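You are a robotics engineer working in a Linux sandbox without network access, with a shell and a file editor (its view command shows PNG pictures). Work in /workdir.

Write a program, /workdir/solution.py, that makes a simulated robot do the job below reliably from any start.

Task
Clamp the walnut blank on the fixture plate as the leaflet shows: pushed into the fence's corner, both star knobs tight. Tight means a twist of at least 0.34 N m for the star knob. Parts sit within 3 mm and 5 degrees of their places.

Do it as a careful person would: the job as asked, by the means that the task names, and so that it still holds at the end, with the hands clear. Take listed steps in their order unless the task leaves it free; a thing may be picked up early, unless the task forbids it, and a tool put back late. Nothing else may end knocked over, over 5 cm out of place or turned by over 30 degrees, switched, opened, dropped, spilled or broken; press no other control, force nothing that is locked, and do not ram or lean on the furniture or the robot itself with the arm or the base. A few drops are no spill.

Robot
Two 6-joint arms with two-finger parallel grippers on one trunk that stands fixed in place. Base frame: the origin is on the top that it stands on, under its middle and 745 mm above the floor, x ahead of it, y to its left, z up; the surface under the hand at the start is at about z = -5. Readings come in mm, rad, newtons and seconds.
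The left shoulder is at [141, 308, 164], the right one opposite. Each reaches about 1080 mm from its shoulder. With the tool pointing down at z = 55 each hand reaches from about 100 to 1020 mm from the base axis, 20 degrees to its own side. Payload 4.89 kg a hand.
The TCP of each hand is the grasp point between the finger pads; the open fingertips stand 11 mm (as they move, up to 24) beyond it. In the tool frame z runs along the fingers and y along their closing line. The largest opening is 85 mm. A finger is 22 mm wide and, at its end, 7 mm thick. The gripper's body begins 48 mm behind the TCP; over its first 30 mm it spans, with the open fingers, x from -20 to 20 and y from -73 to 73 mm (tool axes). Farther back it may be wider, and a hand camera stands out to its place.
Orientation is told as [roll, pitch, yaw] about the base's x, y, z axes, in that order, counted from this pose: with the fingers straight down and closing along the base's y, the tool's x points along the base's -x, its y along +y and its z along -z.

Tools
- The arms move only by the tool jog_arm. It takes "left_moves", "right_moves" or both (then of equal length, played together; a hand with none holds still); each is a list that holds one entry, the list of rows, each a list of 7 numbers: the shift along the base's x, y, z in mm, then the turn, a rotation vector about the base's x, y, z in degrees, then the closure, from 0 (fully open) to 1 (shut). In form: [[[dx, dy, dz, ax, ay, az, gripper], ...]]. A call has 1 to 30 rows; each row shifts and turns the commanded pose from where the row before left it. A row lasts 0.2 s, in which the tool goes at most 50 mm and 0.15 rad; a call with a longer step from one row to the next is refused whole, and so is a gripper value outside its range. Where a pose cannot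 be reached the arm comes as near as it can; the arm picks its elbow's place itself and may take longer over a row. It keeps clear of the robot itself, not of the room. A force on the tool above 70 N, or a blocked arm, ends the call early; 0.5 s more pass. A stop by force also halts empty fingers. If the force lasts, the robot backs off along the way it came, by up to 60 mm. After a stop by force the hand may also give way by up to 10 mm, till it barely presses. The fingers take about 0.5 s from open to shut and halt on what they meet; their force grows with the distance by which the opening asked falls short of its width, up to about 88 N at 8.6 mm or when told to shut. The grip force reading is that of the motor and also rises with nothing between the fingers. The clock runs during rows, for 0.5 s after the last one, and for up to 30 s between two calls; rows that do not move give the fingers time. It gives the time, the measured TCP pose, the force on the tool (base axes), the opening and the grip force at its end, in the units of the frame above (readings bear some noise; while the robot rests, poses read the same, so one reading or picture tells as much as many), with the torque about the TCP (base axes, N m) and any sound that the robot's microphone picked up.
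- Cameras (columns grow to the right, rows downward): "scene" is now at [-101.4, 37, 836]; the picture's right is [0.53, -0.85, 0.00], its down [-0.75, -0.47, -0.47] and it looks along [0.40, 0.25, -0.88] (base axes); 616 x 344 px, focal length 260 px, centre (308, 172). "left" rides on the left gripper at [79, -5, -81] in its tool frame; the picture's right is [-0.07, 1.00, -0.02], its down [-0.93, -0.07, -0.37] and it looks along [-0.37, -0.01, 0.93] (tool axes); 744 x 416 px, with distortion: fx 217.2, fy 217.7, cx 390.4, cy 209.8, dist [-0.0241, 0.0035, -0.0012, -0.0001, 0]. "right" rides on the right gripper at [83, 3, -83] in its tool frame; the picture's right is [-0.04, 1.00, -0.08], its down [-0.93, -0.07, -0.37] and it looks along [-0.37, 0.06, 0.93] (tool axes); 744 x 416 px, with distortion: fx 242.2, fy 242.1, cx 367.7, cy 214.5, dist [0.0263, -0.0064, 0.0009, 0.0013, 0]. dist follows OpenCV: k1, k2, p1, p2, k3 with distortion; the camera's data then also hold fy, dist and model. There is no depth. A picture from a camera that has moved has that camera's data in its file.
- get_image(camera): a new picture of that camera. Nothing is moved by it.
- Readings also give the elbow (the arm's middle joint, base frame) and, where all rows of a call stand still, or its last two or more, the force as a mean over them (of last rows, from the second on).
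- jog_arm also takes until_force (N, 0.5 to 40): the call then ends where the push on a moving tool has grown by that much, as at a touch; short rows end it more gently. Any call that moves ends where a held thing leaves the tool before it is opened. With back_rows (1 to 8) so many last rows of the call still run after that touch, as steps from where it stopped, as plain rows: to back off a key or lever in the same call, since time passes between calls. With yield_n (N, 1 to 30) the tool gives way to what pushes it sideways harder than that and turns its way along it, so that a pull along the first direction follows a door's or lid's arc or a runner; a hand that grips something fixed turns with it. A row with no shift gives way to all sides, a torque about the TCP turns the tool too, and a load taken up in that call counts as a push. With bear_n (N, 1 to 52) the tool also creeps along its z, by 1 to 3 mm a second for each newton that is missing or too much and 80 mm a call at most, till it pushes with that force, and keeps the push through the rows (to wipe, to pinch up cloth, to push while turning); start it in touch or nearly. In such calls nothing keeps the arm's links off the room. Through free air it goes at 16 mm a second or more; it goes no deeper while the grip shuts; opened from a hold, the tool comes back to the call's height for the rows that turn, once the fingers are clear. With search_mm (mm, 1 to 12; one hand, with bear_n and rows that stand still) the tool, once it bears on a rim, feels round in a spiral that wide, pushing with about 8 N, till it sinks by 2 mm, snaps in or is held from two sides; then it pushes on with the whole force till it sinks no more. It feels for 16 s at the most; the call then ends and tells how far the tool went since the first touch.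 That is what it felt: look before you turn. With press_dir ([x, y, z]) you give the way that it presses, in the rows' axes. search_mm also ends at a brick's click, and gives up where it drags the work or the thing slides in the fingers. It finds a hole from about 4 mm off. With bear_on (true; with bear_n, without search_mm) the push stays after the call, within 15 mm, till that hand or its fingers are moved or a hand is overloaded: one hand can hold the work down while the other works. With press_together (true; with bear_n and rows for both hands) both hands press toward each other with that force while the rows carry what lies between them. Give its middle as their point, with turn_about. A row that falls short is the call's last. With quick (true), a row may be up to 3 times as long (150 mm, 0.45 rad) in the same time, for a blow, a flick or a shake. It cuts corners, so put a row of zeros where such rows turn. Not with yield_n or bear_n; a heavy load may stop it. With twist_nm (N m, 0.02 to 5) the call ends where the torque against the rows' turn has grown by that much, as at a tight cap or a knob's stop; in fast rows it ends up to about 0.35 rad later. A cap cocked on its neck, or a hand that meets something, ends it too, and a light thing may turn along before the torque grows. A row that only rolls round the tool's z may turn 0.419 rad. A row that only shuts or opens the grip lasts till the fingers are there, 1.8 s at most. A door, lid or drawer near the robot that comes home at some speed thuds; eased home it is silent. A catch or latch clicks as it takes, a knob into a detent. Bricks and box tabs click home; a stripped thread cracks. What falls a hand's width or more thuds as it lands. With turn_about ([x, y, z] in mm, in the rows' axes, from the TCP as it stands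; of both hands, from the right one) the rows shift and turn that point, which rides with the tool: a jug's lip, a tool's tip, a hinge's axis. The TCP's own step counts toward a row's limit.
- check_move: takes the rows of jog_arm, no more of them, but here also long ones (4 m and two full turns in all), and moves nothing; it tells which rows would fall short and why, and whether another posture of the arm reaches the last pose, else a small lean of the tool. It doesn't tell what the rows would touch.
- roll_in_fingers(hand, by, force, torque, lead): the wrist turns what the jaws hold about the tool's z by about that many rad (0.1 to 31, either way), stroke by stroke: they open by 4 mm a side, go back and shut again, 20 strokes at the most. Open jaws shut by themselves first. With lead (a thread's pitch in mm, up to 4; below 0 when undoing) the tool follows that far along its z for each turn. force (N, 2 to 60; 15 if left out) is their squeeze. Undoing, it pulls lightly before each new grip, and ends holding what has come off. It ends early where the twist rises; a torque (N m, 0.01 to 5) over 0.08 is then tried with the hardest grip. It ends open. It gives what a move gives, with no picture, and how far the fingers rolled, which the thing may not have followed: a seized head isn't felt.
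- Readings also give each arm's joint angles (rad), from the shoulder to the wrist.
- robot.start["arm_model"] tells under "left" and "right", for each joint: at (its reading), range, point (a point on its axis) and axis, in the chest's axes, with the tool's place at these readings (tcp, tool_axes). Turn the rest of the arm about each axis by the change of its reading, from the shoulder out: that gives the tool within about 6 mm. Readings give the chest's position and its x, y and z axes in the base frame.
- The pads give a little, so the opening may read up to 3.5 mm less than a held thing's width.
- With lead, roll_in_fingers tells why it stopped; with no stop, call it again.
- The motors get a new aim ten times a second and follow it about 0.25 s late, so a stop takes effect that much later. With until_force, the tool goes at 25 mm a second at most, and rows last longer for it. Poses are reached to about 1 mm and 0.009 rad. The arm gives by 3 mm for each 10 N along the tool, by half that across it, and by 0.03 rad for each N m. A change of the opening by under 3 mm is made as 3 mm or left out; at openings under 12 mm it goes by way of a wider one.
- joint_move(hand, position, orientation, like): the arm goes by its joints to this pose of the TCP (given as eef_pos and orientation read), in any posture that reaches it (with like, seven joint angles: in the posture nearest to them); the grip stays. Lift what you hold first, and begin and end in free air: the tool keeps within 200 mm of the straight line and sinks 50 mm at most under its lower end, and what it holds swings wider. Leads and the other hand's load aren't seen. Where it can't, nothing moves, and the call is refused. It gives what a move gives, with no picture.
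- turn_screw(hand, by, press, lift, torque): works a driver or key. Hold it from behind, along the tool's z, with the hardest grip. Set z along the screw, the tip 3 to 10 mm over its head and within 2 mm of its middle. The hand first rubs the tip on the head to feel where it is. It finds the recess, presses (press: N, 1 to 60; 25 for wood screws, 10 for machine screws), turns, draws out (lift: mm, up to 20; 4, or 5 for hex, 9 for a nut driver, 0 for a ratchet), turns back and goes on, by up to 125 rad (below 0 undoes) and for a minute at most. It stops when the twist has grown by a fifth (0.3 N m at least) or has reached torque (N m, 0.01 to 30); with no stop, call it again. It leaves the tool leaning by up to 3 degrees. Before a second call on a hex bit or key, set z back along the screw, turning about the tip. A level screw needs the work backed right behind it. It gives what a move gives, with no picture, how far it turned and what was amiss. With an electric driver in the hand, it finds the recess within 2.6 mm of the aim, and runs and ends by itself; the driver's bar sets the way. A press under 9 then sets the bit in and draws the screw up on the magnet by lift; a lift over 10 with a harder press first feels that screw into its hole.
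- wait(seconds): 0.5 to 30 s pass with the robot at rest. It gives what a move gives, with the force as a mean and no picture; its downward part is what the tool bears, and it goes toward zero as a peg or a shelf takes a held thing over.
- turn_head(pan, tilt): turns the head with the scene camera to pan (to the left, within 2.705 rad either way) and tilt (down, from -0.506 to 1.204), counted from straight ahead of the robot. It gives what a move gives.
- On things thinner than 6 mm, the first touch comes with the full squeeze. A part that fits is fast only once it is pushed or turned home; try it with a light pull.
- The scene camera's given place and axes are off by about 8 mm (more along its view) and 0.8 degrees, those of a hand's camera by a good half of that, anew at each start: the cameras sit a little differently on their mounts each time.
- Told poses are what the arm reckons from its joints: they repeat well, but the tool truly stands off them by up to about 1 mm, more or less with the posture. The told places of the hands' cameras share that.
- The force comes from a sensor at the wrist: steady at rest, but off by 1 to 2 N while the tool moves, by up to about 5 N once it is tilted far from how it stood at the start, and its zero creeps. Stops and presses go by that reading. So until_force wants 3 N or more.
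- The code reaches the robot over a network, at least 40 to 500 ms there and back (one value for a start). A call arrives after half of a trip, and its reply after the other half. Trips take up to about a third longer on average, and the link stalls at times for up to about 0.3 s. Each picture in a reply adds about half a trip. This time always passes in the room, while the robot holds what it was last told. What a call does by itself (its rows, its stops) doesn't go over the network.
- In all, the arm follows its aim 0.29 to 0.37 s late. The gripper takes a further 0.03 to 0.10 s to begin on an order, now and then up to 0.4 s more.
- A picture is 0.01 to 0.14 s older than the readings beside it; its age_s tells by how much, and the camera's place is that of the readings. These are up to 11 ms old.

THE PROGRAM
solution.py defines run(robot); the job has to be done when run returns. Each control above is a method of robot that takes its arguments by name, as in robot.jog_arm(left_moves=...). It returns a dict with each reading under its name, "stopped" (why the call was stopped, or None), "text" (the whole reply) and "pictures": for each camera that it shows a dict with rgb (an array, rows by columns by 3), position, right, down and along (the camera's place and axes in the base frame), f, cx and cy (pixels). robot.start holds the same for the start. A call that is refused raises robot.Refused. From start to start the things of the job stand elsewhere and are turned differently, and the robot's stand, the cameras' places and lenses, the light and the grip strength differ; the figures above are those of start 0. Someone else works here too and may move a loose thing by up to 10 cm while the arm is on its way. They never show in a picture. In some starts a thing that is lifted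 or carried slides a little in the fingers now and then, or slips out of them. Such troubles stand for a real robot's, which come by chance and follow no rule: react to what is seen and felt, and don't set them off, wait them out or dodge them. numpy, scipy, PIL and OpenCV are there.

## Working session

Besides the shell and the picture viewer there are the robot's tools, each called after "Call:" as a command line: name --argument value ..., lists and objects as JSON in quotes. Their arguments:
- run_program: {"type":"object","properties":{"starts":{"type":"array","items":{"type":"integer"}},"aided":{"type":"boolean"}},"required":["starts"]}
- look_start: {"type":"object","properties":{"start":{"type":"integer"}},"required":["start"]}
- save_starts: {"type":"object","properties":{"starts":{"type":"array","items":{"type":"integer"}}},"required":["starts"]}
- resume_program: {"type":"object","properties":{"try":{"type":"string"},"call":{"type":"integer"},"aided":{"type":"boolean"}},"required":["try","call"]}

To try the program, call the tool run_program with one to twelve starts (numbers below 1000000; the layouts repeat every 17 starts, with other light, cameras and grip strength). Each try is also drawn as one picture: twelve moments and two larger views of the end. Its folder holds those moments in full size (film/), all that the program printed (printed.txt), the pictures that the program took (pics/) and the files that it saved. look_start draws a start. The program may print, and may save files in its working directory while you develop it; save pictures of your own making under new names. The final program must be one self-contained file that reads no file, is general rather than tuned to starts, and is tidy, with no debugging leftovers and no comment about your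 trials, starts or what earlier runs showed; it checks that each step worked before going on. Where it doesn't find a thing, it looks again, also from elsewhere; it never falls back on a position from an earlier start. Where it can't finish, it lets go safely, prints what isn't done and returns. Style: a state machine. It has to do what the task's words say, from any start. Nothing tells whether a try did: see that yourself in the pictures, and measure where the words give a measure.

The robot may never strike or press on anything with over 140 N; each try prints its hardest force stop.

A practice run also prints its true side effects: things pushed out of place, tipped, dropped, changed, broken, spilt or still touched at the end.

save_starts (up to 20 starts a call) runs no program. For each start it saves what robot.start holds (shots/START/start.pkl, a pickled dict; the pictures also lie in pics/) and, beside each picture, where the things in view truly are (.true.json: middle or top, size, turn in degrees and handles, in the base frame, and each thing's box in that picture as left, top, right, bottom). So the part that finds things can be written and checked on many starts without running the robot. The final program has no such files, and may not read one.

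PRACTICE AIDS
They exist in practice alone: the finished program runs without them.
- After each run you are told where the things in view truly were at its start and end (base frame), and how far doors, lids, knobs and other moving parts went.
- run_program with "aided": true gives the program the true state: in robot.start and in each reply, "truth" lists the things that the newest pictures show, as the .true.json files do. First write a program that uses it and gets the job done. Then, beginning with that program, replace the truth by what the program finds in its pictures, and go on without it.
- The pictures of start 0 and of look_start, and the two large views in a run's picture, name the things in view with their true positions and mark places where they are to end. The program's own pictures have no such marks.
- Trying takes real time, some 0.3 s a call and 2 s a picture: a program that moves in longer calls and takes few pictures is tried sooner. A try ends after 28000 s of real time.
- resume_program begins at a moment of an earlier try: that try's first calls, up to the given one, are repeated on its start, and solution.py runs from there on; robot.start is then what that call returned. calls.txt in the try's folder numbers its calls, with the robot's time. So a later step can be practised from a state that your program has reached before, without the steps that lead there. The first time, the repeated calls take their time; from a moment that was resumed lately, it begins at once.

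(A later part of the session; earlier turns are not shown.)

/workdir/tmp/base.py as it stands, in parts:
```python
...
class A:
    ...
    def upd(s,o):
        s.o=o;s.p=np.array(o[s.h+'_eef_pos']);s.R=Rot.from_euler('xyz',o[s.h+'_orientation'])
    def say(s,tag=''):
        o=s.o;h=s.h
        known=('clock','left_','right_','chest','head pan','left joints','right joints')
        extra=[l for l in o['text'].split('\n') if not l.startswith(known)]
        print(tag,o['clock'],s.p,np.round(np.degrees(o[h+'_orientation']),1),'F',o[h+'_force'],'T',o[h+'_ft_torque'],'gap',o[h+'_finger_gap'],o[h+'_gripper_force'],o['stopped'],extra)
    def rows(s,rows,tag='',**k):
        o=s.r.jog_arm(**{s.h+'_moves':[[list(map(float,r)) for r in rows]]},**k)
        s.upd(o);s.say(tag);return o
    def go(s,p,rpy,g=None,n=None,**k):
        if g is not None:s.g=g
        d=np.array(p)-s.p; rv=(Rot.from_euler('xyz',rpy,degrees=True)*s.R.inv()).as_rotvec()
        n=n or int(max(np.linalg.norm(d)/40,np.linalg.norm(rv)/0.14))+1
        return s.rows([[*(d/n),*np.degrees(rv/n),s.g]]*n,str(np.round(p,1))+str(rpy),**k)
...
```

```bash
cd /workdir; d=$(ls -d runs/* | tail -1); head -28 $d/printed.txt | sed 's/None \[\]//; s/\[.stopped.*//' | cut -c1-300
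```

```text
start 267.9 [359.8 464.9  81.6] [ 0.3  0.2 89.8] F [0.1, 0.4, 0.5] T [-0.03, 0.04, 0.0] gap 48.0 41.9 None ['taken']
bear 270.0 [359.9 464.9  81.5] [ 0.4  0.2 89.8] F [0.2, -4.4, 7.5] T [-0.13, 0.1, 0.02] gap 48.0 42.0 
turn 273.1 [360.1 466.2  80.6] [   0.5    0.2 -125.8] F [0.6, 4.1, 0.9] T [0.13, -0.11, 0.02] gap 48.0 42.1 
      ([361.0, 466.0, 60.0], 19.0, [49.0, 72.0])
back 278.1 [360.  465.6  79.8] [ 0.3  0.  90. ] F [0.0, 0.1, 1.1] T [-0.01, -0.08, -0.01] gap 48.0 35.8 
turn 281.1 [359.9 465.8  79.4] [   0.4    0.  -126.2] F [-0.4, 0.2, 2.3] T [-0.04, 0.01, 0.03] gap 48.0 35.3 
      ([359.0, 466.0, 60.0], 162.0, [48.0, 71.0])
back 285.7 [359.9 465.9  78.5] [ 0.1 -0.1 89.8] F [0.3, -0.1, 1.1] T [0.02, -0.05, 0.02] gap 48.0 34.6 
turn 288.7 [359.7 465.3  77.8] [   0.2    0.  -125.9] F [-1.0, 0.4, 2.8] T [-0.03, -0.03, 0.03] gap 48.0 35.1 
      ([361.0, 465.0, 59.0], -54.0, [48.0, 71.0])
back 293.3 [359.8 465.3  77.1] [ 0.2 -0.2 89.9] F [-0.2, -0.2, -0.1] T [0.02, -0.07, 0.01] gap 48.0 33.6 
turn 296.3 [360.1 465.8  76.6] [ 2.000e-01 -1.000e-01 -1.261e+02] F [-0.9, 0.0, 2.7] T [0.01, -0.05, 0.03] gap 48.0 33.5 
back 300.7 [359.9 465.5  75.7] [ 0.3 -0.1 89.8] F [-0.4, 0.0, 0.4] T [-0.01, -0.02, 0.0] gap 48.0 33.7 
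turn 303.9 [360.  465.7  75. ] [ 3.000e-01 -1.000e-01 -1.262e+02] F [-1.1, -0.2, 2.6] T [0.02, 0.03, 0.03] gap 48.0 34.6 
back 308.4 [359.8 465.5  74.1] [ 0.3 -0.2 90. ] F [-0.5, -0.1, 3.0] T [-0.04, -0.06, -0.01] gap 48.0 34.0 
turn 311.5 [359.9 465.7  73.5] [   0.3   -0.2 -125.8] F [0.1, 0.0, 0.0] T [0.05, -0.03, 0.03] gap 48.0 33.7 
back 315.8 [359.9 465.8  73.6] [ 0.2 -0.1 90.1] F [-0.8, -0.3, 2.9] T [-0.01, 0.01, 0.01] gap 48.0 33.8 
turn 318.8 [359.8 465.4  73. ] [   0.2    0.  -125.9] F [-1.5, 0.3, 2.6] T [-0.06, 0.03, 0.03] gap 48.0 34.1 
back 323.2 [360.  465.5  73.1] [ 0.   0.1 90.1] F [-0.7, 1.3, 0.6] T [-0.23, -0.09, -0.03] gap 48.0 34.2 
turn 326.2 [360.  465.8  72.3] [-2.00e-01  1.00e-01 -1.26e+02] F [0.2, -1.7, 2.7] T [0.27, 0.13, 0.03] gap 48.0 34.0 
back 330.6 [360.1 466.   72. ] [ 0.3 -0.2 90. ] F [-0.4, 0.4, -0.4] T [-0.04, -0.09, -0.01] gap 48.0 33.9 
turn 333.2 [359.8 465.2  71.6] [  0.3  -0.1 -72.7] F [-1.2, 0.0, 1.7] T [0.07, -0.19, -0.23] gap 48.0 34.0 stopped in row 9 (left hand): the torque grew by the amount asked; the commanded pose is now the measured one 
      ([359.0, 467.0, 55.0], 144.0, [44.0, 67.0])
firm 334.5 [359.9 465.2  71.5] [ -0.1  -0.1 -69.9] F [-7.2, -3.8, 12.6] T [0.32, -0.66, 0.04] gap 48.0 50.4 
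step 336.3 [360.  465.2  71.3] [ -0.5   0.1 -72. ] F [-6.1, -4.4, 7.2] T [0.44, -0.35, -0.1] gap 48.0 51.0 
step 338.2 [360.  465.1  71.2] [ -0.3   0.1 -73.8] F [-9.2, -5.6, 13.3] T [0.45, -0.96, 0.09] gap 48.0 50.9 
step 340.0 [359.9 465.1  71.2] [ -0.3  -0.2 -75.9] F [1.5, -1.3, -1.1] T [0.32, 0.75, 0.0] gap 48.0 50.5 
step 341.8 [359.8 465.   71.2] [  0.1  -0.1 -77.7] F [12.0, 4.2, -4.1] T [-0.47, 1.28, 0.13] gap 48.0 51.1 
```

```bash
cd /workdir; d=$(ls -d runs/* | tail -1); sed -n '29,46p' $d/printed.txt | sed 's/None \[\]//; s/\[.stopped.*//' | cut -c1-300; python3 -c "
import pickle
L=pickle.load(open('runs/008_start0/log.pkl','rb'))
print(L[-5]['r']['text'][:520])"; sed -n '240,246p' $d/calls.txt; head -3 $d/calls.txt
cat tmp/base.py > solution.py; cat >> solution.py <<'E'
np.set_printoptions(suppress=True)
def G(w):return float(np.clip(1-w/85.2,0,1))
def run(robot):
    L=A(robot,'left');L.g=G(43)
    def tr():print('     ',[(t['centre'],t['yaw'],t['tilt']) for t in robot.get_image(camera='left')['truth'] if t['name']=='star knob'][0])
    L.say('start')
    L.rows([[0,0,0,0,0,0,G(60)],[0,0,3,0,0,0,G(60)]]+[[0,0,0,0,0,21.6,G(60)]]*10+[[0,0,0,0,0,0,G(60)]]*2,'back');tr()
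    L.g=G(41);L.rows([[0,0,0,0,0,0,L.g]],'firm')
    for i in range(16):
        o=L.rows([[0,0,0,0,0,-5,L.g]]*2+[[0,0,0,0,0,0,L.g]]*6,'step')
        if i==0:print(o['text'])
        for k in range(2): L.upd(robot.wait(seconds=1));L.say('   w')
        if i%4==3:tr()
    L.rows([[0,0,0,0,0,0,G(60)]]);tr();robot.wait(seconds=5);tr()
E
```

```text
step 343.7 [359.9 465.   71. ] [ -0.1  -0.1 -79.6] F [14.7, 6.1, -14.1] T [-0.16, 1.46, 0.03] gap 48.0 50.4 
step 345.6 [359.8 464.9  71. ] [  0.1   0.  -81.6] F [3.3, 0.9, -0.1] T [-0.4, 0.29, 0.25] gap 48.0 50.7 
step 347.5 [359.9 464.8  70.9] [ -0.1   0.2 -83.6] F [-1.8, -1.9, 8.0] T [-0.16, -0.46, 0.31] gap 48.0 51.3 
step 349.3 [359.9 464.8  70.8] [  0.1   0.  -85.7] F [-1.0, -1.4, 7.9] T [-0.23, -0.19, 0.32] gap 48.0 50.7 
step 351.2 [359.8 464.7  70.7] [  0.    0.1 -87.8] F [16.5, 5.3, -15.2] T [0.04, 1.33, -0.02] gap 48.0 50.8 
step 353.1 [359.8 464.6  70.6] [  0.   -0.1 -89.5] F [3.5, -0.9, 2.3] T [-0.25, 0.06, 0.35] gap 48.0 50.6 
step 354.9 [359.8 464.6  70.6] [  0.1  -0.2 -91.4] F [19.1, 2.3, -15.4] T [-0.02, 1.37, -0.06] gap 48.0 50.0 
step 356.7 [359.8 464.6  70.5] [  0.1  -0.2 -93.7] F [15.7, 1.6, -12.2] T [0.3, 1.31, -0.21] gap 48.0 50.2 
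step 358.6 [359.8 464.6  70.5] [  0.2  -0.2 -95.6] F [14.9, 0.8, -9.9] T [0.14, 1.24, -0.03] gap 48.0 50.3 
step 360.4 [359.7 464.6  70.5] [  0.2  -0.1 -97.5] F [16.6, 2.2, -10.6] T [-0.11, 1.1, 0.06] gap 48.0 50.5 
step 362.2 [359.7 464.5  70.5] [  0.2   0.  -99.3] F [14.5, 0.4, -8.0] T [-0.22, 0.71, 0.11] gap 48.0 50.3 
step 364.2 [359.7 464.5  70.5] [ 1.000e-01 -1.000e-01 -1.014e+02] F [0.2, -3.5, 0.1] T [-0.31, -0.21, 0.4] gap 48.0 50.3 
step 366.1 [359.7 464.5  70.5] [   0.2   -0.2 -103.3] F [8.1, -1.7, -1.8] T [-0.27, 0.42, 0.38] gap 48.0 49.9 
step 367.9 [360.  464.5  70.4] [ 1.000e-01 -2.000e-01 -1.054e+02] F [-5.3, -5.5, 6.9] T [-0.08, -0.83, 0.62] gap 48.0 50.6 
step 369.9 [359.9 464.5  70.3] [ 1.000e-01 -3.000e-01 -1.074e+02] F [10.4, -1.8, -5.8] T [0.56, 1.37, -0.16] gap 48.0 50.5 
step 371.7 [359.9 464.4  70.2] [-1.000e-01 -1.000e-01 -1.096e+02] F [-4.5, -5.9, 6.5] T [-0.56, -1.1, 0.7] gap 48.0 50.5 
step 373.6 [359.9 464.4  70. ] [  -0.3   -0.2 -111.4] F [-2.4, -5.1, 2.6] T [-0.55, -1.03, 0.63] gap 48.0 50.5 
step 375.4 [359.8 464.3  70.1] [   0.     0.  -113.5] F [9.3, -3.8, -4.6] T [-0.19, 0.31, 0.26] gap 48.0 50.2 
clock: 267.8
left_eef_pos: [359.7, 464.9, 81.4]
left_orientation: [0.005, 0.004, 1.567]
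left_force: [0.0, 0.3, 0.1]
left_mean force: [0.01, 0.25, 0.45]
left_ft_torque: [-0.02, 0.02, 0.0]
left_finger_gap: 48.0
left_gripper_force: 42.1
left_joint angles: [-0.606, -0.321, 0.0, 2.56, 2.234, 1.571, 0.96]
left_elbow: [-46.1, 338.0, 566.9]
right_eef_pos: [399.8, -300.0, 400.7]
right_orientation: [0.0, 0.0, 0.0]
right_force: [-0.6, 1.1, 0.3]
right_mean force: [-0.62, 1.13, 0.32]
right_ft_torque: [-0.16, -0.07, 0.0]
right_f
240 333.2 s jog_arm
241 333.4 s get_image
242 334.5 s jog_arm
243 336.3 s jog_arm
244 338.2 s jog_arm
245 340.0 s jog_arm
246 341.8 s jog_arm
1 3.0 s jog_arm
2 4.8 s jog_arm
3 6.1 s jog_arm
```

Call:
resume_program --try "009_start0" --call 240 --aided true

```text
start 0: the program ran to its end; ended at 440 s after 59 calls; force stops 0; side effects: the hand isn't clear of pallet knob0; picture: runs/010_start0/film.png
truly, at the start (base frame, mm): corner fence middle [498.0, 606.0, 0.0], turned -106.0 degrees; walnut blank middle [401.0, 698.0, 3.0], turned 83.0 degrees; locating pin middle [484.0, 181.0, 14.0], turned 125.0 degrees; heel post middle [46.0, 91.0, 15.0], turned 105.0 degrees; clamp arm middle [431.0, 203.0, -1.0], turned -38.0 degrees; thick washer middle [526.0, 414.0, 5.0], turned 168.0 degrees; locating pin middle [499.0, 64.0, 14.0], turned 31.0 degrees; heel post middle [489.0, 253.0, 15.0], turned -160.0 degrees; clamp arm middle [431.0, 112.0, -1.0], turned 66.0 degrees; thick washer middle [509.0, 336.0, 5.0], turned 168.0 degrees; star knob middle [328.0, 50.0, 6.0], turned 145.0 degrees; fixture leaflet middle [673.0, 341.0, 121.0], turned -102.0 degrees; red gear middle [310.0, -41.0, 12.0], turned 148.0 degrees; short spacer middle [371.0, -121.0, -2.0], turned 153.0 degrees; short spacer middle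 [404.0, -155.0, -2.0], turned -149.0 degrees; tall spacer middle [289.0, -121.0, 5.0], turned -164.0 degrees
truly, at the end (base frame, mm): corner fence middle [405.0, 418.0, 19.0], turned -103.0 degrees; walnut blank middle [381.0, 406.0, 21.0], turned 77.0 degrees; locating pin middle [441.0, 487.0, 19.0], turned 123.0 degrees; heel post middle [46.0, 91.0, 15.0], turned 105.0 degrees; clamp arm middle [350.0, 468.0, 34.0], turned -104.0 degrees; thick washer middle [526.0, 414.0, 5.0], turned 168.0 degrees; locating pin middle [408.0, 342.0, 19.0], turned 33.0 degrees; heel post middle [324.0, 474.0, 22.0], turned -71.0 degrees; clamp arm middle [431.0, 112.0, -1.0], turned 66.0 degrees; thick washer middle [359.0, 465.0, 41.0], turned 166.0 degrees; star knob middle [361.0, 466.0, 55.0], turned 25.0 degrees; star knob middle [193.0, 361.0, 6.0], turned -165.0 degrees; fixture leaflet middle [673.0, 341.0, 121.0], turned -102.0 degrees; gear toy leaflet middle [498.0, -460.0, 121.0], turned -102.0 degrees; short spacer middle [393.0, -213.0, -2.0], turned 136.0 degrees; tall spacer middle [292.0, -216.0, 5.0], turned 168.0 degrees
5  72. ] [ 0.8  0.4 46. ] F [-4.4, 2.6, -10.7] T [-0.47, -0.07, -0.73] gap 47.6 46.7 None []
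   w 397.0 [358.5 465.5  72.1] [ 0.8  0.4 46. ] F [-14.7, -2.9, 0.1] T [0.37, 0.29, 0.83] gap 47.6 47.0 None []
step 399.4 [357.7 465.4  71.9] [ 0.8  0.4 36.9] F [-11.0, -1.8, -3.0] T [1.0, 0.97, 0.76] gap 47.2 42.4 None []
   w 401.1 [357.7 465.5  71.9] [ 0.7  0.5 36.5] F [-10.2, -2.2, -4.7] T [0.1, 0.07, -0.75] gap 47.2 42.5 None []
   w 402.7 [357.8 465.5  71.9] [ 0.7  0.5 36.5] F [-14.0, 0.6, -0.5] T [0.01, 0.41, 1.12] gap 47.2 42.3 None []
step 405.1 [358.2 466.   72.2] [ 0.7  0.3 26.9] F [-12.1, 2.3, -3.5] T [-1.34, -0.62, 1.57] gap 47.2 43.9 None []
   w 406.8 [358.3 466.   72.2] [ 0.6  0.4 26.5] F [-7.9, -1.0, -5.0] T [0.87, 0.68, 0.57] gap 47.2 44.0 None []
   w 408.4 [358.3 466.   72.2] [ 0.5  0.4 26.4] F [-8.9, -0.1, -4.5] T [0.56, 0.54, 0.73] gap 47.2 44.1 None []
      ([361.0, 467.0, 55.0], 46.0, 0)
step 411.1 [358.3 466.1  72.2] [ 0.7  0.1 17.6] F [-12.3, -0.7, -1.7] T [0.16, -0.23, 0.11] gap 47.6 45.2 None []
   w 412.8 [358.4 466.2  72.3] [ 0.5  0.2 17. ] F [-11.8, -0.1, -1.3] T [0.28, -0.03, -0.33] gap 47.6 46.0 None []
   w 414.4 [358.4 466.2  72.4] [ 0.4  0.2 16.8] F [-10.3, -0.9, -2.3] T [0.92, 0.27, -0.65] gap 47.6 45.2 None []
step 416.9 [358.6 466.3  72.1] [0.6 0.2 7.8] F [-8.5, -3.2, -1.8] T [0.07, -0.22, 0.41] gap 47.6 47.5 None []
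   w 418.6 [358.6 466.3  72.1] [0.6 0.3 6.9] F [-4.6, 5.2, -7.1] T [-1.06, -0.08, 1.56] gap 48.0 47.8 None []
   w 420.3 [358.6 466.4  72.2] [0.3 0.3 6.6] F [-8.8, -2.2, -0.4] T [-0.54, -0.31, -0.14] gap 48.0 47.3 None []
step 422.7 [360.7 465.8  72.2] [ 0.8 -0.2 -2.5] F [3.3, 2.6, -3.7] T [-1.18, -0.13, 1.28] gap 48.0 49.8 None []
   w 424.4 [360.6 465.8  72.2] [ 0.7 -0.3 -3.3] F [4.6, 5.3, -6.0] T [-1.18, -0.12, 1.11] gap 48.0 49.9 None []
   w 426.0 [360.5 465.8  72.2] [ 0.6 -0.3 -3.5] F [1.8, -3.4, -0.4] T [1.03, -0.25, -0.53] gap 48.0 50.1 None []
step 428.4 [358.  466.   72.2] [  0.3   0.2 -12.3] F [-11.6, -4.3, 2.2] T [0.51, -0.45, 0.43] gap 48.0 51.1 None []
   w 430.1 [358.  465.9  72.1] [  0.3   0.3 -13.1] F [-0.7, 5.9, -7.0] T [0.57, 0.26, 0.6] gap 48.0 50.6 None []
   w 431.7 [358.  465.9  72.1] [  0.3   0.3 -13.4] F [-8.3, 1.5, -0.1] T [-0.97, -0.11, 0.62] gap 48.0 50.1 None []
      ([361.0, 466.0, 55.0], 25.0, 0)
 434.0 [358.1 466.   72.1] [  0.2   0.3 -13.4] F [-0.1, 0.0, -1.0] T [0.01, -0.01, -0.02] gap 60.4 0.0 None []
      ([361.0, 466.0, 55.0], 25.0, 0)
      ([361.0, 466.0, 55.0], 25.0, 0)
```

```bash
cd /workdir; d=$(ls -d runs/* | tail -1); grep -vE "^(left_[^m]|right|chest|head|clock)" $d/printed.txt | head -42 | sed 's/None \[\]//; s/\[.stopped.*//' | cut -c1-300
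```

```text
start 333.2 [359.9 465.3  71.6] [  0.3  -0.1 -72.7] F [-1.2, 0.0, 1.7] T [0.07, -0.19, -0.23] gap 48.0 33.3 stopped in row 9 (left hand): the torque grew by the amount asked; the commanded pose is now the measured one 
back 337.5 [359.6 465.1  74.4] [  0.1  -0.2 146.1] F [-0.3, 0.4, -0.2] T [-0.04, -0.03, -0.02] gap 60.4 0.0 
      ([359.0, 467.0, 55.0], 145.0, 0)
firm 338.9 [360.1 465.8  74.9] [  0.1  -0.3 146.1] F [-1.3, -0.2, 4.7] T [0.2, -0.36, 0.01] gap 48.0 52.6 
step 341.4 [360.2 465.8  74.7] [  0.4  -0.3 136.4] F [-6.5, -5.4, 8.6] T [0.36, -0.67, 0.02] gap 48.0 53.4 
left_mean force: [0.84, 0.41, 1.93]
left joints allow a turn about the tool's z of: [4.712, -1.222]
   w 343.1 [360.2 465.9  74.6] [  0.5  -0.3 136.3] F [-1.1, 0.0, -0.5] T [-0.45, -0.08, 0.14] gap 48.0 53.3 
   w 344.7 [360.1 465.9  74.6] [  0.5  -0.2 136.2] F [-7.3, -5.2, 12.3] T [0.8, -0.54, -0.18] gap 48.0 53.0 
step 347.1 [360.1 465.9  74.4] [  0.5   0.  126.3] F [6.2, 5.2, -5.6] T [-0.78, 0.66, 0.31] gap 48.0 53.5 
   w 348.8 [360.1 465.9  74.4] [  0.5   0.  126.2] F [11.5, 8.1, -11.6] T [-0.81, 1.05, 0.27] gap 48.0 53.2 
   w 350.4 [360.  465.9  74.4] [  0.4   0.  126.2] F [16.0, 12.1, -16.6] T [-0.8, 1.24, 0.19] gap 48.0 53.0 
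step 352.9 [360.1 465.9  74.2] [  0.6   0.1 116.4] F [16.1, 10.4, -14.0] T [-0.7, 1.33, 0.2] gap 48.0 53.5 
   w 354.5 [360.2 465.9  74.1] [  0.7   0.1 116.3] F [-9.5, -4.4, 13.3] T [0.29, -1.04, 0.08] gap 48.0 53.1 
   w 356.2 [360.  465.9  74. ] [  0.5   0.1 116.3] F [16.4, 9.9, -13.4] T [-0.61, 1.36, 0.1] gap 48.0 53.8 
step 358.6 [360.  465.9  73.6] [  0.7  -0.2 106.5] F [-5.7, -3.6, 8.6] T [0.37, -0.43, 0.18] gap 48.0 53.5 
   w 360.3 [359.8 465.9  73.4] [  0.5  -0.2 106.3] F [7.8, 3.1, -0.5] T [-0.43, 0.82, 0.3] gap 48.0 53.0 
   w 361.9 [359.9 466.   73.3] [  0.4  -0.1 106.3] F [12.4, 6.0, -10.6] T [-0.3, 1.44, -0.05] gap 48.0 52.3 
      ([360.0, 467.0, 55.0], 106.0, 0)
step 364.6 [360.  465.9  73. ] [ 0.7 -0.1 96.6] F [-7.8, -4.1, 11.3] T [0.28, -0.62, 0.45] gap 48.0 51.9 
   w 366.2 [360.  465.9  72.8] [ 0.6 -0.1 96.3] F [-4.7, -2.0, 4.6] T [-0.02, -1.16, 0.47] gap 48.0 51.5 
   w 367.9 [359.9 465.9  72.6] [ 0.6  0.  96.3] F [9.5, 3.6, -5.9] T [-0.34, 0.42, 0.19] gap 48.0 51.0 
step 370.5 [360.1 465.7  72.4] [ 0.8 -0.1 86.7] F [-9.6, -6.4, 12.7] T [0.34, -0.32, 0.69] gap 48.0 50.3 
   w 372.2 [359.9 465.6  72.3] [ 0.6  0.  86.4] F [15.4, 5.7, -18.5] T [-0.23, 1.22, -0.12] gap 48.0 50.3 
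   w 373.9 [359.9 465.5  72.1] [ 0.6  0.  86.3] F [12.1, 3.9, -15.2] T [0.05, 1.45, -0.41] gap 48.0 50.5 
step 376.3 [359.8 465.2  72. ] [ 0.6 -0.2 76.6] F [8.5, 0.5, -7.4] T [0.35, 1.63, -0.28] gap 48.0 50.0 
   w 377.9 [359.5 465.1  71.9] [ 0.6 -0.2 76.3] F [3.2, -2.0, -1.4] T [0.5, 1.4, -0.18] gap 48.0 50.1 
   w 379.6 [359.5 465.1  71.8] [ 0.7 -0.2 76.2] F [-9.9, -5.2, 3.7] T [-0.01, -0.91, 0.79] gap 48.0 50.6 
step 382.0 [359.2 464.8  71.8] [ 0.7 -0.1 66.9] F [2.1, -3.1, -3.9] T [0.66, 1.5, -0.1] gap 48.0 49.5 
   w 383.7 [359.1 464.8  71.8] [ 0.6 -0.1 66.5] F [1.8, -3.1, -4.0] T [0.57, 1.54, -0.42] gap 48.0 50.0 
   w 385.3 [359.1 464.7  71.8] [ 0.5 -0.1 66.4] F [5.5, -0.7, -14.4] T [0.1, 0.94, -0.76] gap 48.0 49.8 
      ([360.0, 467.0, 55.0], 73.0, 0)
step 388.0 [358.7 464.6  71.6] [ 0.9  0.1 56.6] F [-11.7, -6.5, 3.4] T [0.39, 0.09, 1.08] gap 48.0 49.0 
   w 389.6 [358.6 464.6  71.6] [ 0.8  0.1 56.2] F [-12.1, -3.3, -0.8] T [-0.75, -1.25, 0.97] gap 48.0 48.8 
   w 391.3 [358.6 464.5  71.6] [ 0.7  0.1 56. ] F [-8.6, -6.7, -0.6] T [0.65, 0.88, 0.27] gap 48.0 48.9 
step 393.7 [358.7 465.6  71.9] [ 0.9  0.3 46.5] F [1.3, 0.0, -11.6] T [0.6, 1.18, -0.6] gap 47.6 47.1 
   w 395.4 [358.6 465.5  72. ] [ 0.8  0.4 46. ] F [-4.4, 2.6, -10.7] T [-0.47, -0.07, -0.73] gap 47.6 46.7 
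   w 397.0 [358.5 465.5  72.1] [ 0.8  0.4 46. ] F [-14.7, -2.9, 0.1] T [0.37, 0.29, 0.83] gap 47.6 47.0 
step 399.4 [357.7 465.4  71.9] [ 0.8  0.4 36.9] F [-11.0, -1.8, -3.0] T [1.0, 0.97, 0.76] gap 47.2 42.4 
   w 401.1 [357.7 465.5  71.9] [ 0.7  0.5 36.5] F [-10.2, -2.2, -4.7] T [0.1, 0.07, -0.75] gap 47.2 42.5 
   w 402.7 [357.8 465.5  71.9] [ 0.7  0.5 36.5] F [-14.0, 0.6, -0.5] T [0.01, 0.41, 1.12] gap 47.2 42.3 
step 405.1 [358.2 466.   72.2] [ 0.7  0.3 26.9] F [-12.1, 2.3, -3.5] T [-1.34, -0.62, 1.57] gap 47.2 43.9 
```

```bash
cd /workdir
cat tmp/base.py > solution.py; cat >> solution.py <<'E'
np.set_printoptions(suppress=True,precision=2)
def G(w):return float(np.clip(1-w/85.2,0,1))
def run(robot):
    L=A(robot,'left');L.g=G(60)
    say=L.say;L.say=lambda t='':(say(t) if L.o['stopped'] or 'sound' in L.o['text'] or 'heard' in L.o['text'] or 'crack' in L.o['text'] else None)
    def tr():return [(t['yaw']) for t in robot.get_image(camera='left')['truth'] if t['name']=='star knob'][0]
    def samp(tag,n=10):
        T=[];F=[]
        for k in range(n): L.upd(robot.wait(seconds=.5));L.say();T.append(L.o['left_ft_torque']);F.append(L.o['left_mean force'])
        T=np.array(T);print(tag,L.p,round(np.degrees(L.o['left_orientation'][2]),1),'knob',tr(),'Tz %.2f sd %.2f'%(T[:,2].mean(),T[:,2].std()),'sdxy',T[:,:2].std(0),np.mean(F,0),L.o['left_finger_gap'],L.o['left_gripper_force'])
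    S=np.array([359.9,465.5,0])
    L.rows([[0,0,0,0,0,0,G(60)],[0,0,2,0,0,0,G(60)]]+[[0,0,0,0,0,20,G(60)]]*9,'back')
    a=np.radians(216.5);L.go(S+[1.6*np.cos(a),1.6*np.sin(a),72],[0,0,126.5])
    for w in (44,40,0):
        L.g=G(w);L.rows([[0,0,0,0,0,0,L.g]],'firm');samp('grip %d'%w,6)
    for i in range(16):
        o=L.rows([[0,0,0,0,0,-3,L.g]]*5,'step',turn_about=[float(S[0]-L.p[0]),float(S[1]-L.p[1]),0.])
        samp('step')
    L.rows([[0,0,0,0,0,0,G(60)]]);samp('open',3)
E
```

```text
(no output)
```

Call:
resume_program --try "009_start0" --call 240 --aided true

```text
start 0: the program ran to its end; ended at 586 s after 223 calls; force stops 1, the hardest at 76 N; side effects: the hand isn't clear of pallet heel1; picture: runs/011_start0/film.png
truly, at the start (base frame, mm): corner fence middle [498.0, 606.0, 0.0], turned -106.0 degrees; walnut blank middle [401.0, 698.0, 3.0], turned 83.0 degrees; locating pin middle [484.0, 181.0, 14.0], turned 125.0 degrees; heel post middle [46.0, 91.0, 15.0], turned 105.0 degrees; clamp arm middle [431.0, 203.0, -1.0], turned -38.0 degrees; thick washer middle [526.0, 414.0, 5.0], turned 168.0 degrees; locating pin middle [499.0, 64.0, 14.0], turned 31.0 degrees; heel post middle [489.0, 253.0, 15.0], turned -160.0 degrees; clamp arm middle [431.0, 112.0, -1.0], turned 66.0 degrees; thick washer middle [509.0, 336.0, 5.0], turned 168.0 degrees; star knob middle [328.0, 50.0, 6.0], turned 145.0 degrees; fixture leaflet middle [673.0, 341.0, 121.0], turned -102.0 degrees; red gear middle [310.0, -41.0, 12.0], turned 148.0 degrees; short spacer middle [371.0, -121.0, -2.0], turned 153.0 degrees; short spacer middle [404.0, -155.0, -2.0], turned -149.0 degrees; tall spacer middle [289.0, -121.0, 5.0],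 turned -164.0 degrees
truly, at the end (base frame, mm): corner fence middle [405.0, 418.0, 19.0], turned -103.0 degrees; walnut blank middle [379.0, 406.0, 21.0], turned 79.0 degrees; locating pin middle [441.0, 487.0, 19.0], turned 123.0 degrees; heel post middle [46.0, 91.0, 15.0], turned 105.0 degrees; clamp arm middle [351.0, 468.0, 34.0], turned -102.0 degrees; thick washer middle [526.0, 414.0, 5.0], turned 168.0 degrees; locating pin middle [408.0, 342.0, 19.0], turned 33.0 degrees; heel post middle [324.0, 473.0, 22.0], turned -68.0 degrees; clamp arm middle [431.0, 112.0, -1.0], turned 66.0 degrees; thick washer middle [360.0, 466.0, 41.0], turned 168.0 degrees; star knob middle [361.0, 466.0, 55.0], turned -9.0 degrees; star knob middle [193.0, 361.0, 6.0], turned -165.0 degrees; fixture leaflet middle [673.0, 341.0, 121.0], turned -102.0 degrees; gear toy leaflet middle [498.0, -460.0, 121.0], turned -102.0 degrees; short spacer middle [393.0, -213.0, -2.0], turned 136.0 degrees; tall spacer middle [292.0, -216.0, 5.0], turned 168.0 degrees
.0 Tz -0.01 sd 0.02 sdxy [0.03 0.01] [0.52 0.71 0.69] 47.2 19.8
grip 40 [359.1 465.   71. ] 126.7 knob 145.0 Tz 0.11 sd 0.08 sdxy [0.8  1.25] [0.93 0.78 0.49] 47.2 56.3
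grip 0 [358.6 465.   68.4] 126.6 knob 145.0 Tz 0.14 sd 0.16 sdxy [0.94 1.34] [ 3.71  1.96 -4.04] 47.2 83.7
step [359.  465.3  65. ] 112.0 knob 131.0 Tz 0.18 sd 0.16 sdxy [0.87 1.7 ] [  6.28   3.03 -12.66] 47.2 83.2
 389.6 [359.  465.2  63.5] [ 1.5  0.6 97.1] F [-22.5, -7.9, 21.1] T [0.34, -2.11, 0.39] gap 47.2 82.9 stopped (left hand): the force on the tool passed its limit at 76 N (the readings are from after the stop); the commanded pose is now the measured one ['stops so far: 1, the hardest at 76 N', 'stopped (left hand): the force on the tool passed its limit at 76 N (the readings are from after the stop); the commanded pose is now the measured one']
step [359.  465.4  63.4] 97.3 knob 116.0 Tz 0.43 sd 0.08 sdxy [0.59 1.24] [  6.85   1.97 -19.56] 47.2 82.6
step [358.8 465.7  61.3] 82.4 knob 102.0 Tz 0.43 sd 0.62 sdxy [0.61 2.56] [-0.14 -1.77 -4.19] 47.2 82.4
step [359.  466.   61.5] 67.1 knob 87.0 Tz 0.24 sd 0.67 sdxy [1.24 2.15] [-0.72 -1.66 -4.56] 47.2 82.5
step [358.8 465.9  61.2] 51.9 knob 70.0 Tz 0.45 sd 0.84 sdxy [1.6 1.8] [-1.53 -1.23 -4.49] 46.8 83.6
step [358.9 466.1  61.1] 37.3 knob 55.0 Tz 0.16 sd 1.05 sdxy [1.84 1.41] [ 0.42 -0.16 -6.19] 46.8 82.9
step [358.8 466.2  61.2] 22.0 knob 40.0 Tz 0.61 sd 1.13 sdxy [1.61 1.04] [ 0.8   0.72 -5.18] 46.8 82.9
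step [358.9 466.5  61.2] 7.4 knob 27.0 Tz 0.19 sd 0.80 sdxy [1.54 0.67] [ 0.31  0.23 -5.71] 46.8 82.1
step [358.9 466.9  61. ] -7.2 knob 13.0 Tz 0.58 sd 0.54 sdxy [1.56 0.55] [-2.68 -2.16 -5.9 ] 47.2 81.4
step [359.3 467.   61. ] -22.0 knob -1.0 Tz 0.66 sd 0.57 sdxy [1.15 0.95] [-1.18 -2.18 -7.93] 47.2 82.9
step [360.4 466.3  60.5] -37.7 knob -10.0 Tz 0.87 sd 0.83 sdxy [1.51 1.36] [-0.21 -4.96 -8.49] 47.6 87.7
step [359.4 465.5  60.1] -52.9 knob -10.0 Tz 0.45 sd 0.64 sdxy [1.11 1.26] [-6.02 -7.69 -6.75] 47.6 87.7
step [359.3 464.5  60.6] -66.8 knob -10.0 Tz 1.13 sd 0.41 sdxy [0.36 1.58] [ -7.62 -17.91  -4.08] 47.2 83.2
step [360.2 466.1  60.4] -82.9 knob -9.0 Tz 0.53 sd 0.58 sdxy [0.26 1.95] [ -5.56 -13.48  -5.52] 47.6 87.9
step [361.3 466.5  60.5] -98.1 knob -9.0 Tz 0.58 sd 0.45 sdxy [0.38 2.21] [ 1.03 -7.47 -6.53] 46.8 82.1
step [360.5 465.9  60.5] -112.8 knob -9.0 Tz 0.51 sd 1.23 sdxy [0.56 1.49] [ 1.43 -9.03 -5.23] 47.6 88.0
open [360.6 465.9  60.4] -112.7 knob -9.0 Tz 0.00 sd 0.00 sdxy [0.01 0.03] [ 0.09 -0.31 -0.15] 60.4 0.0
```

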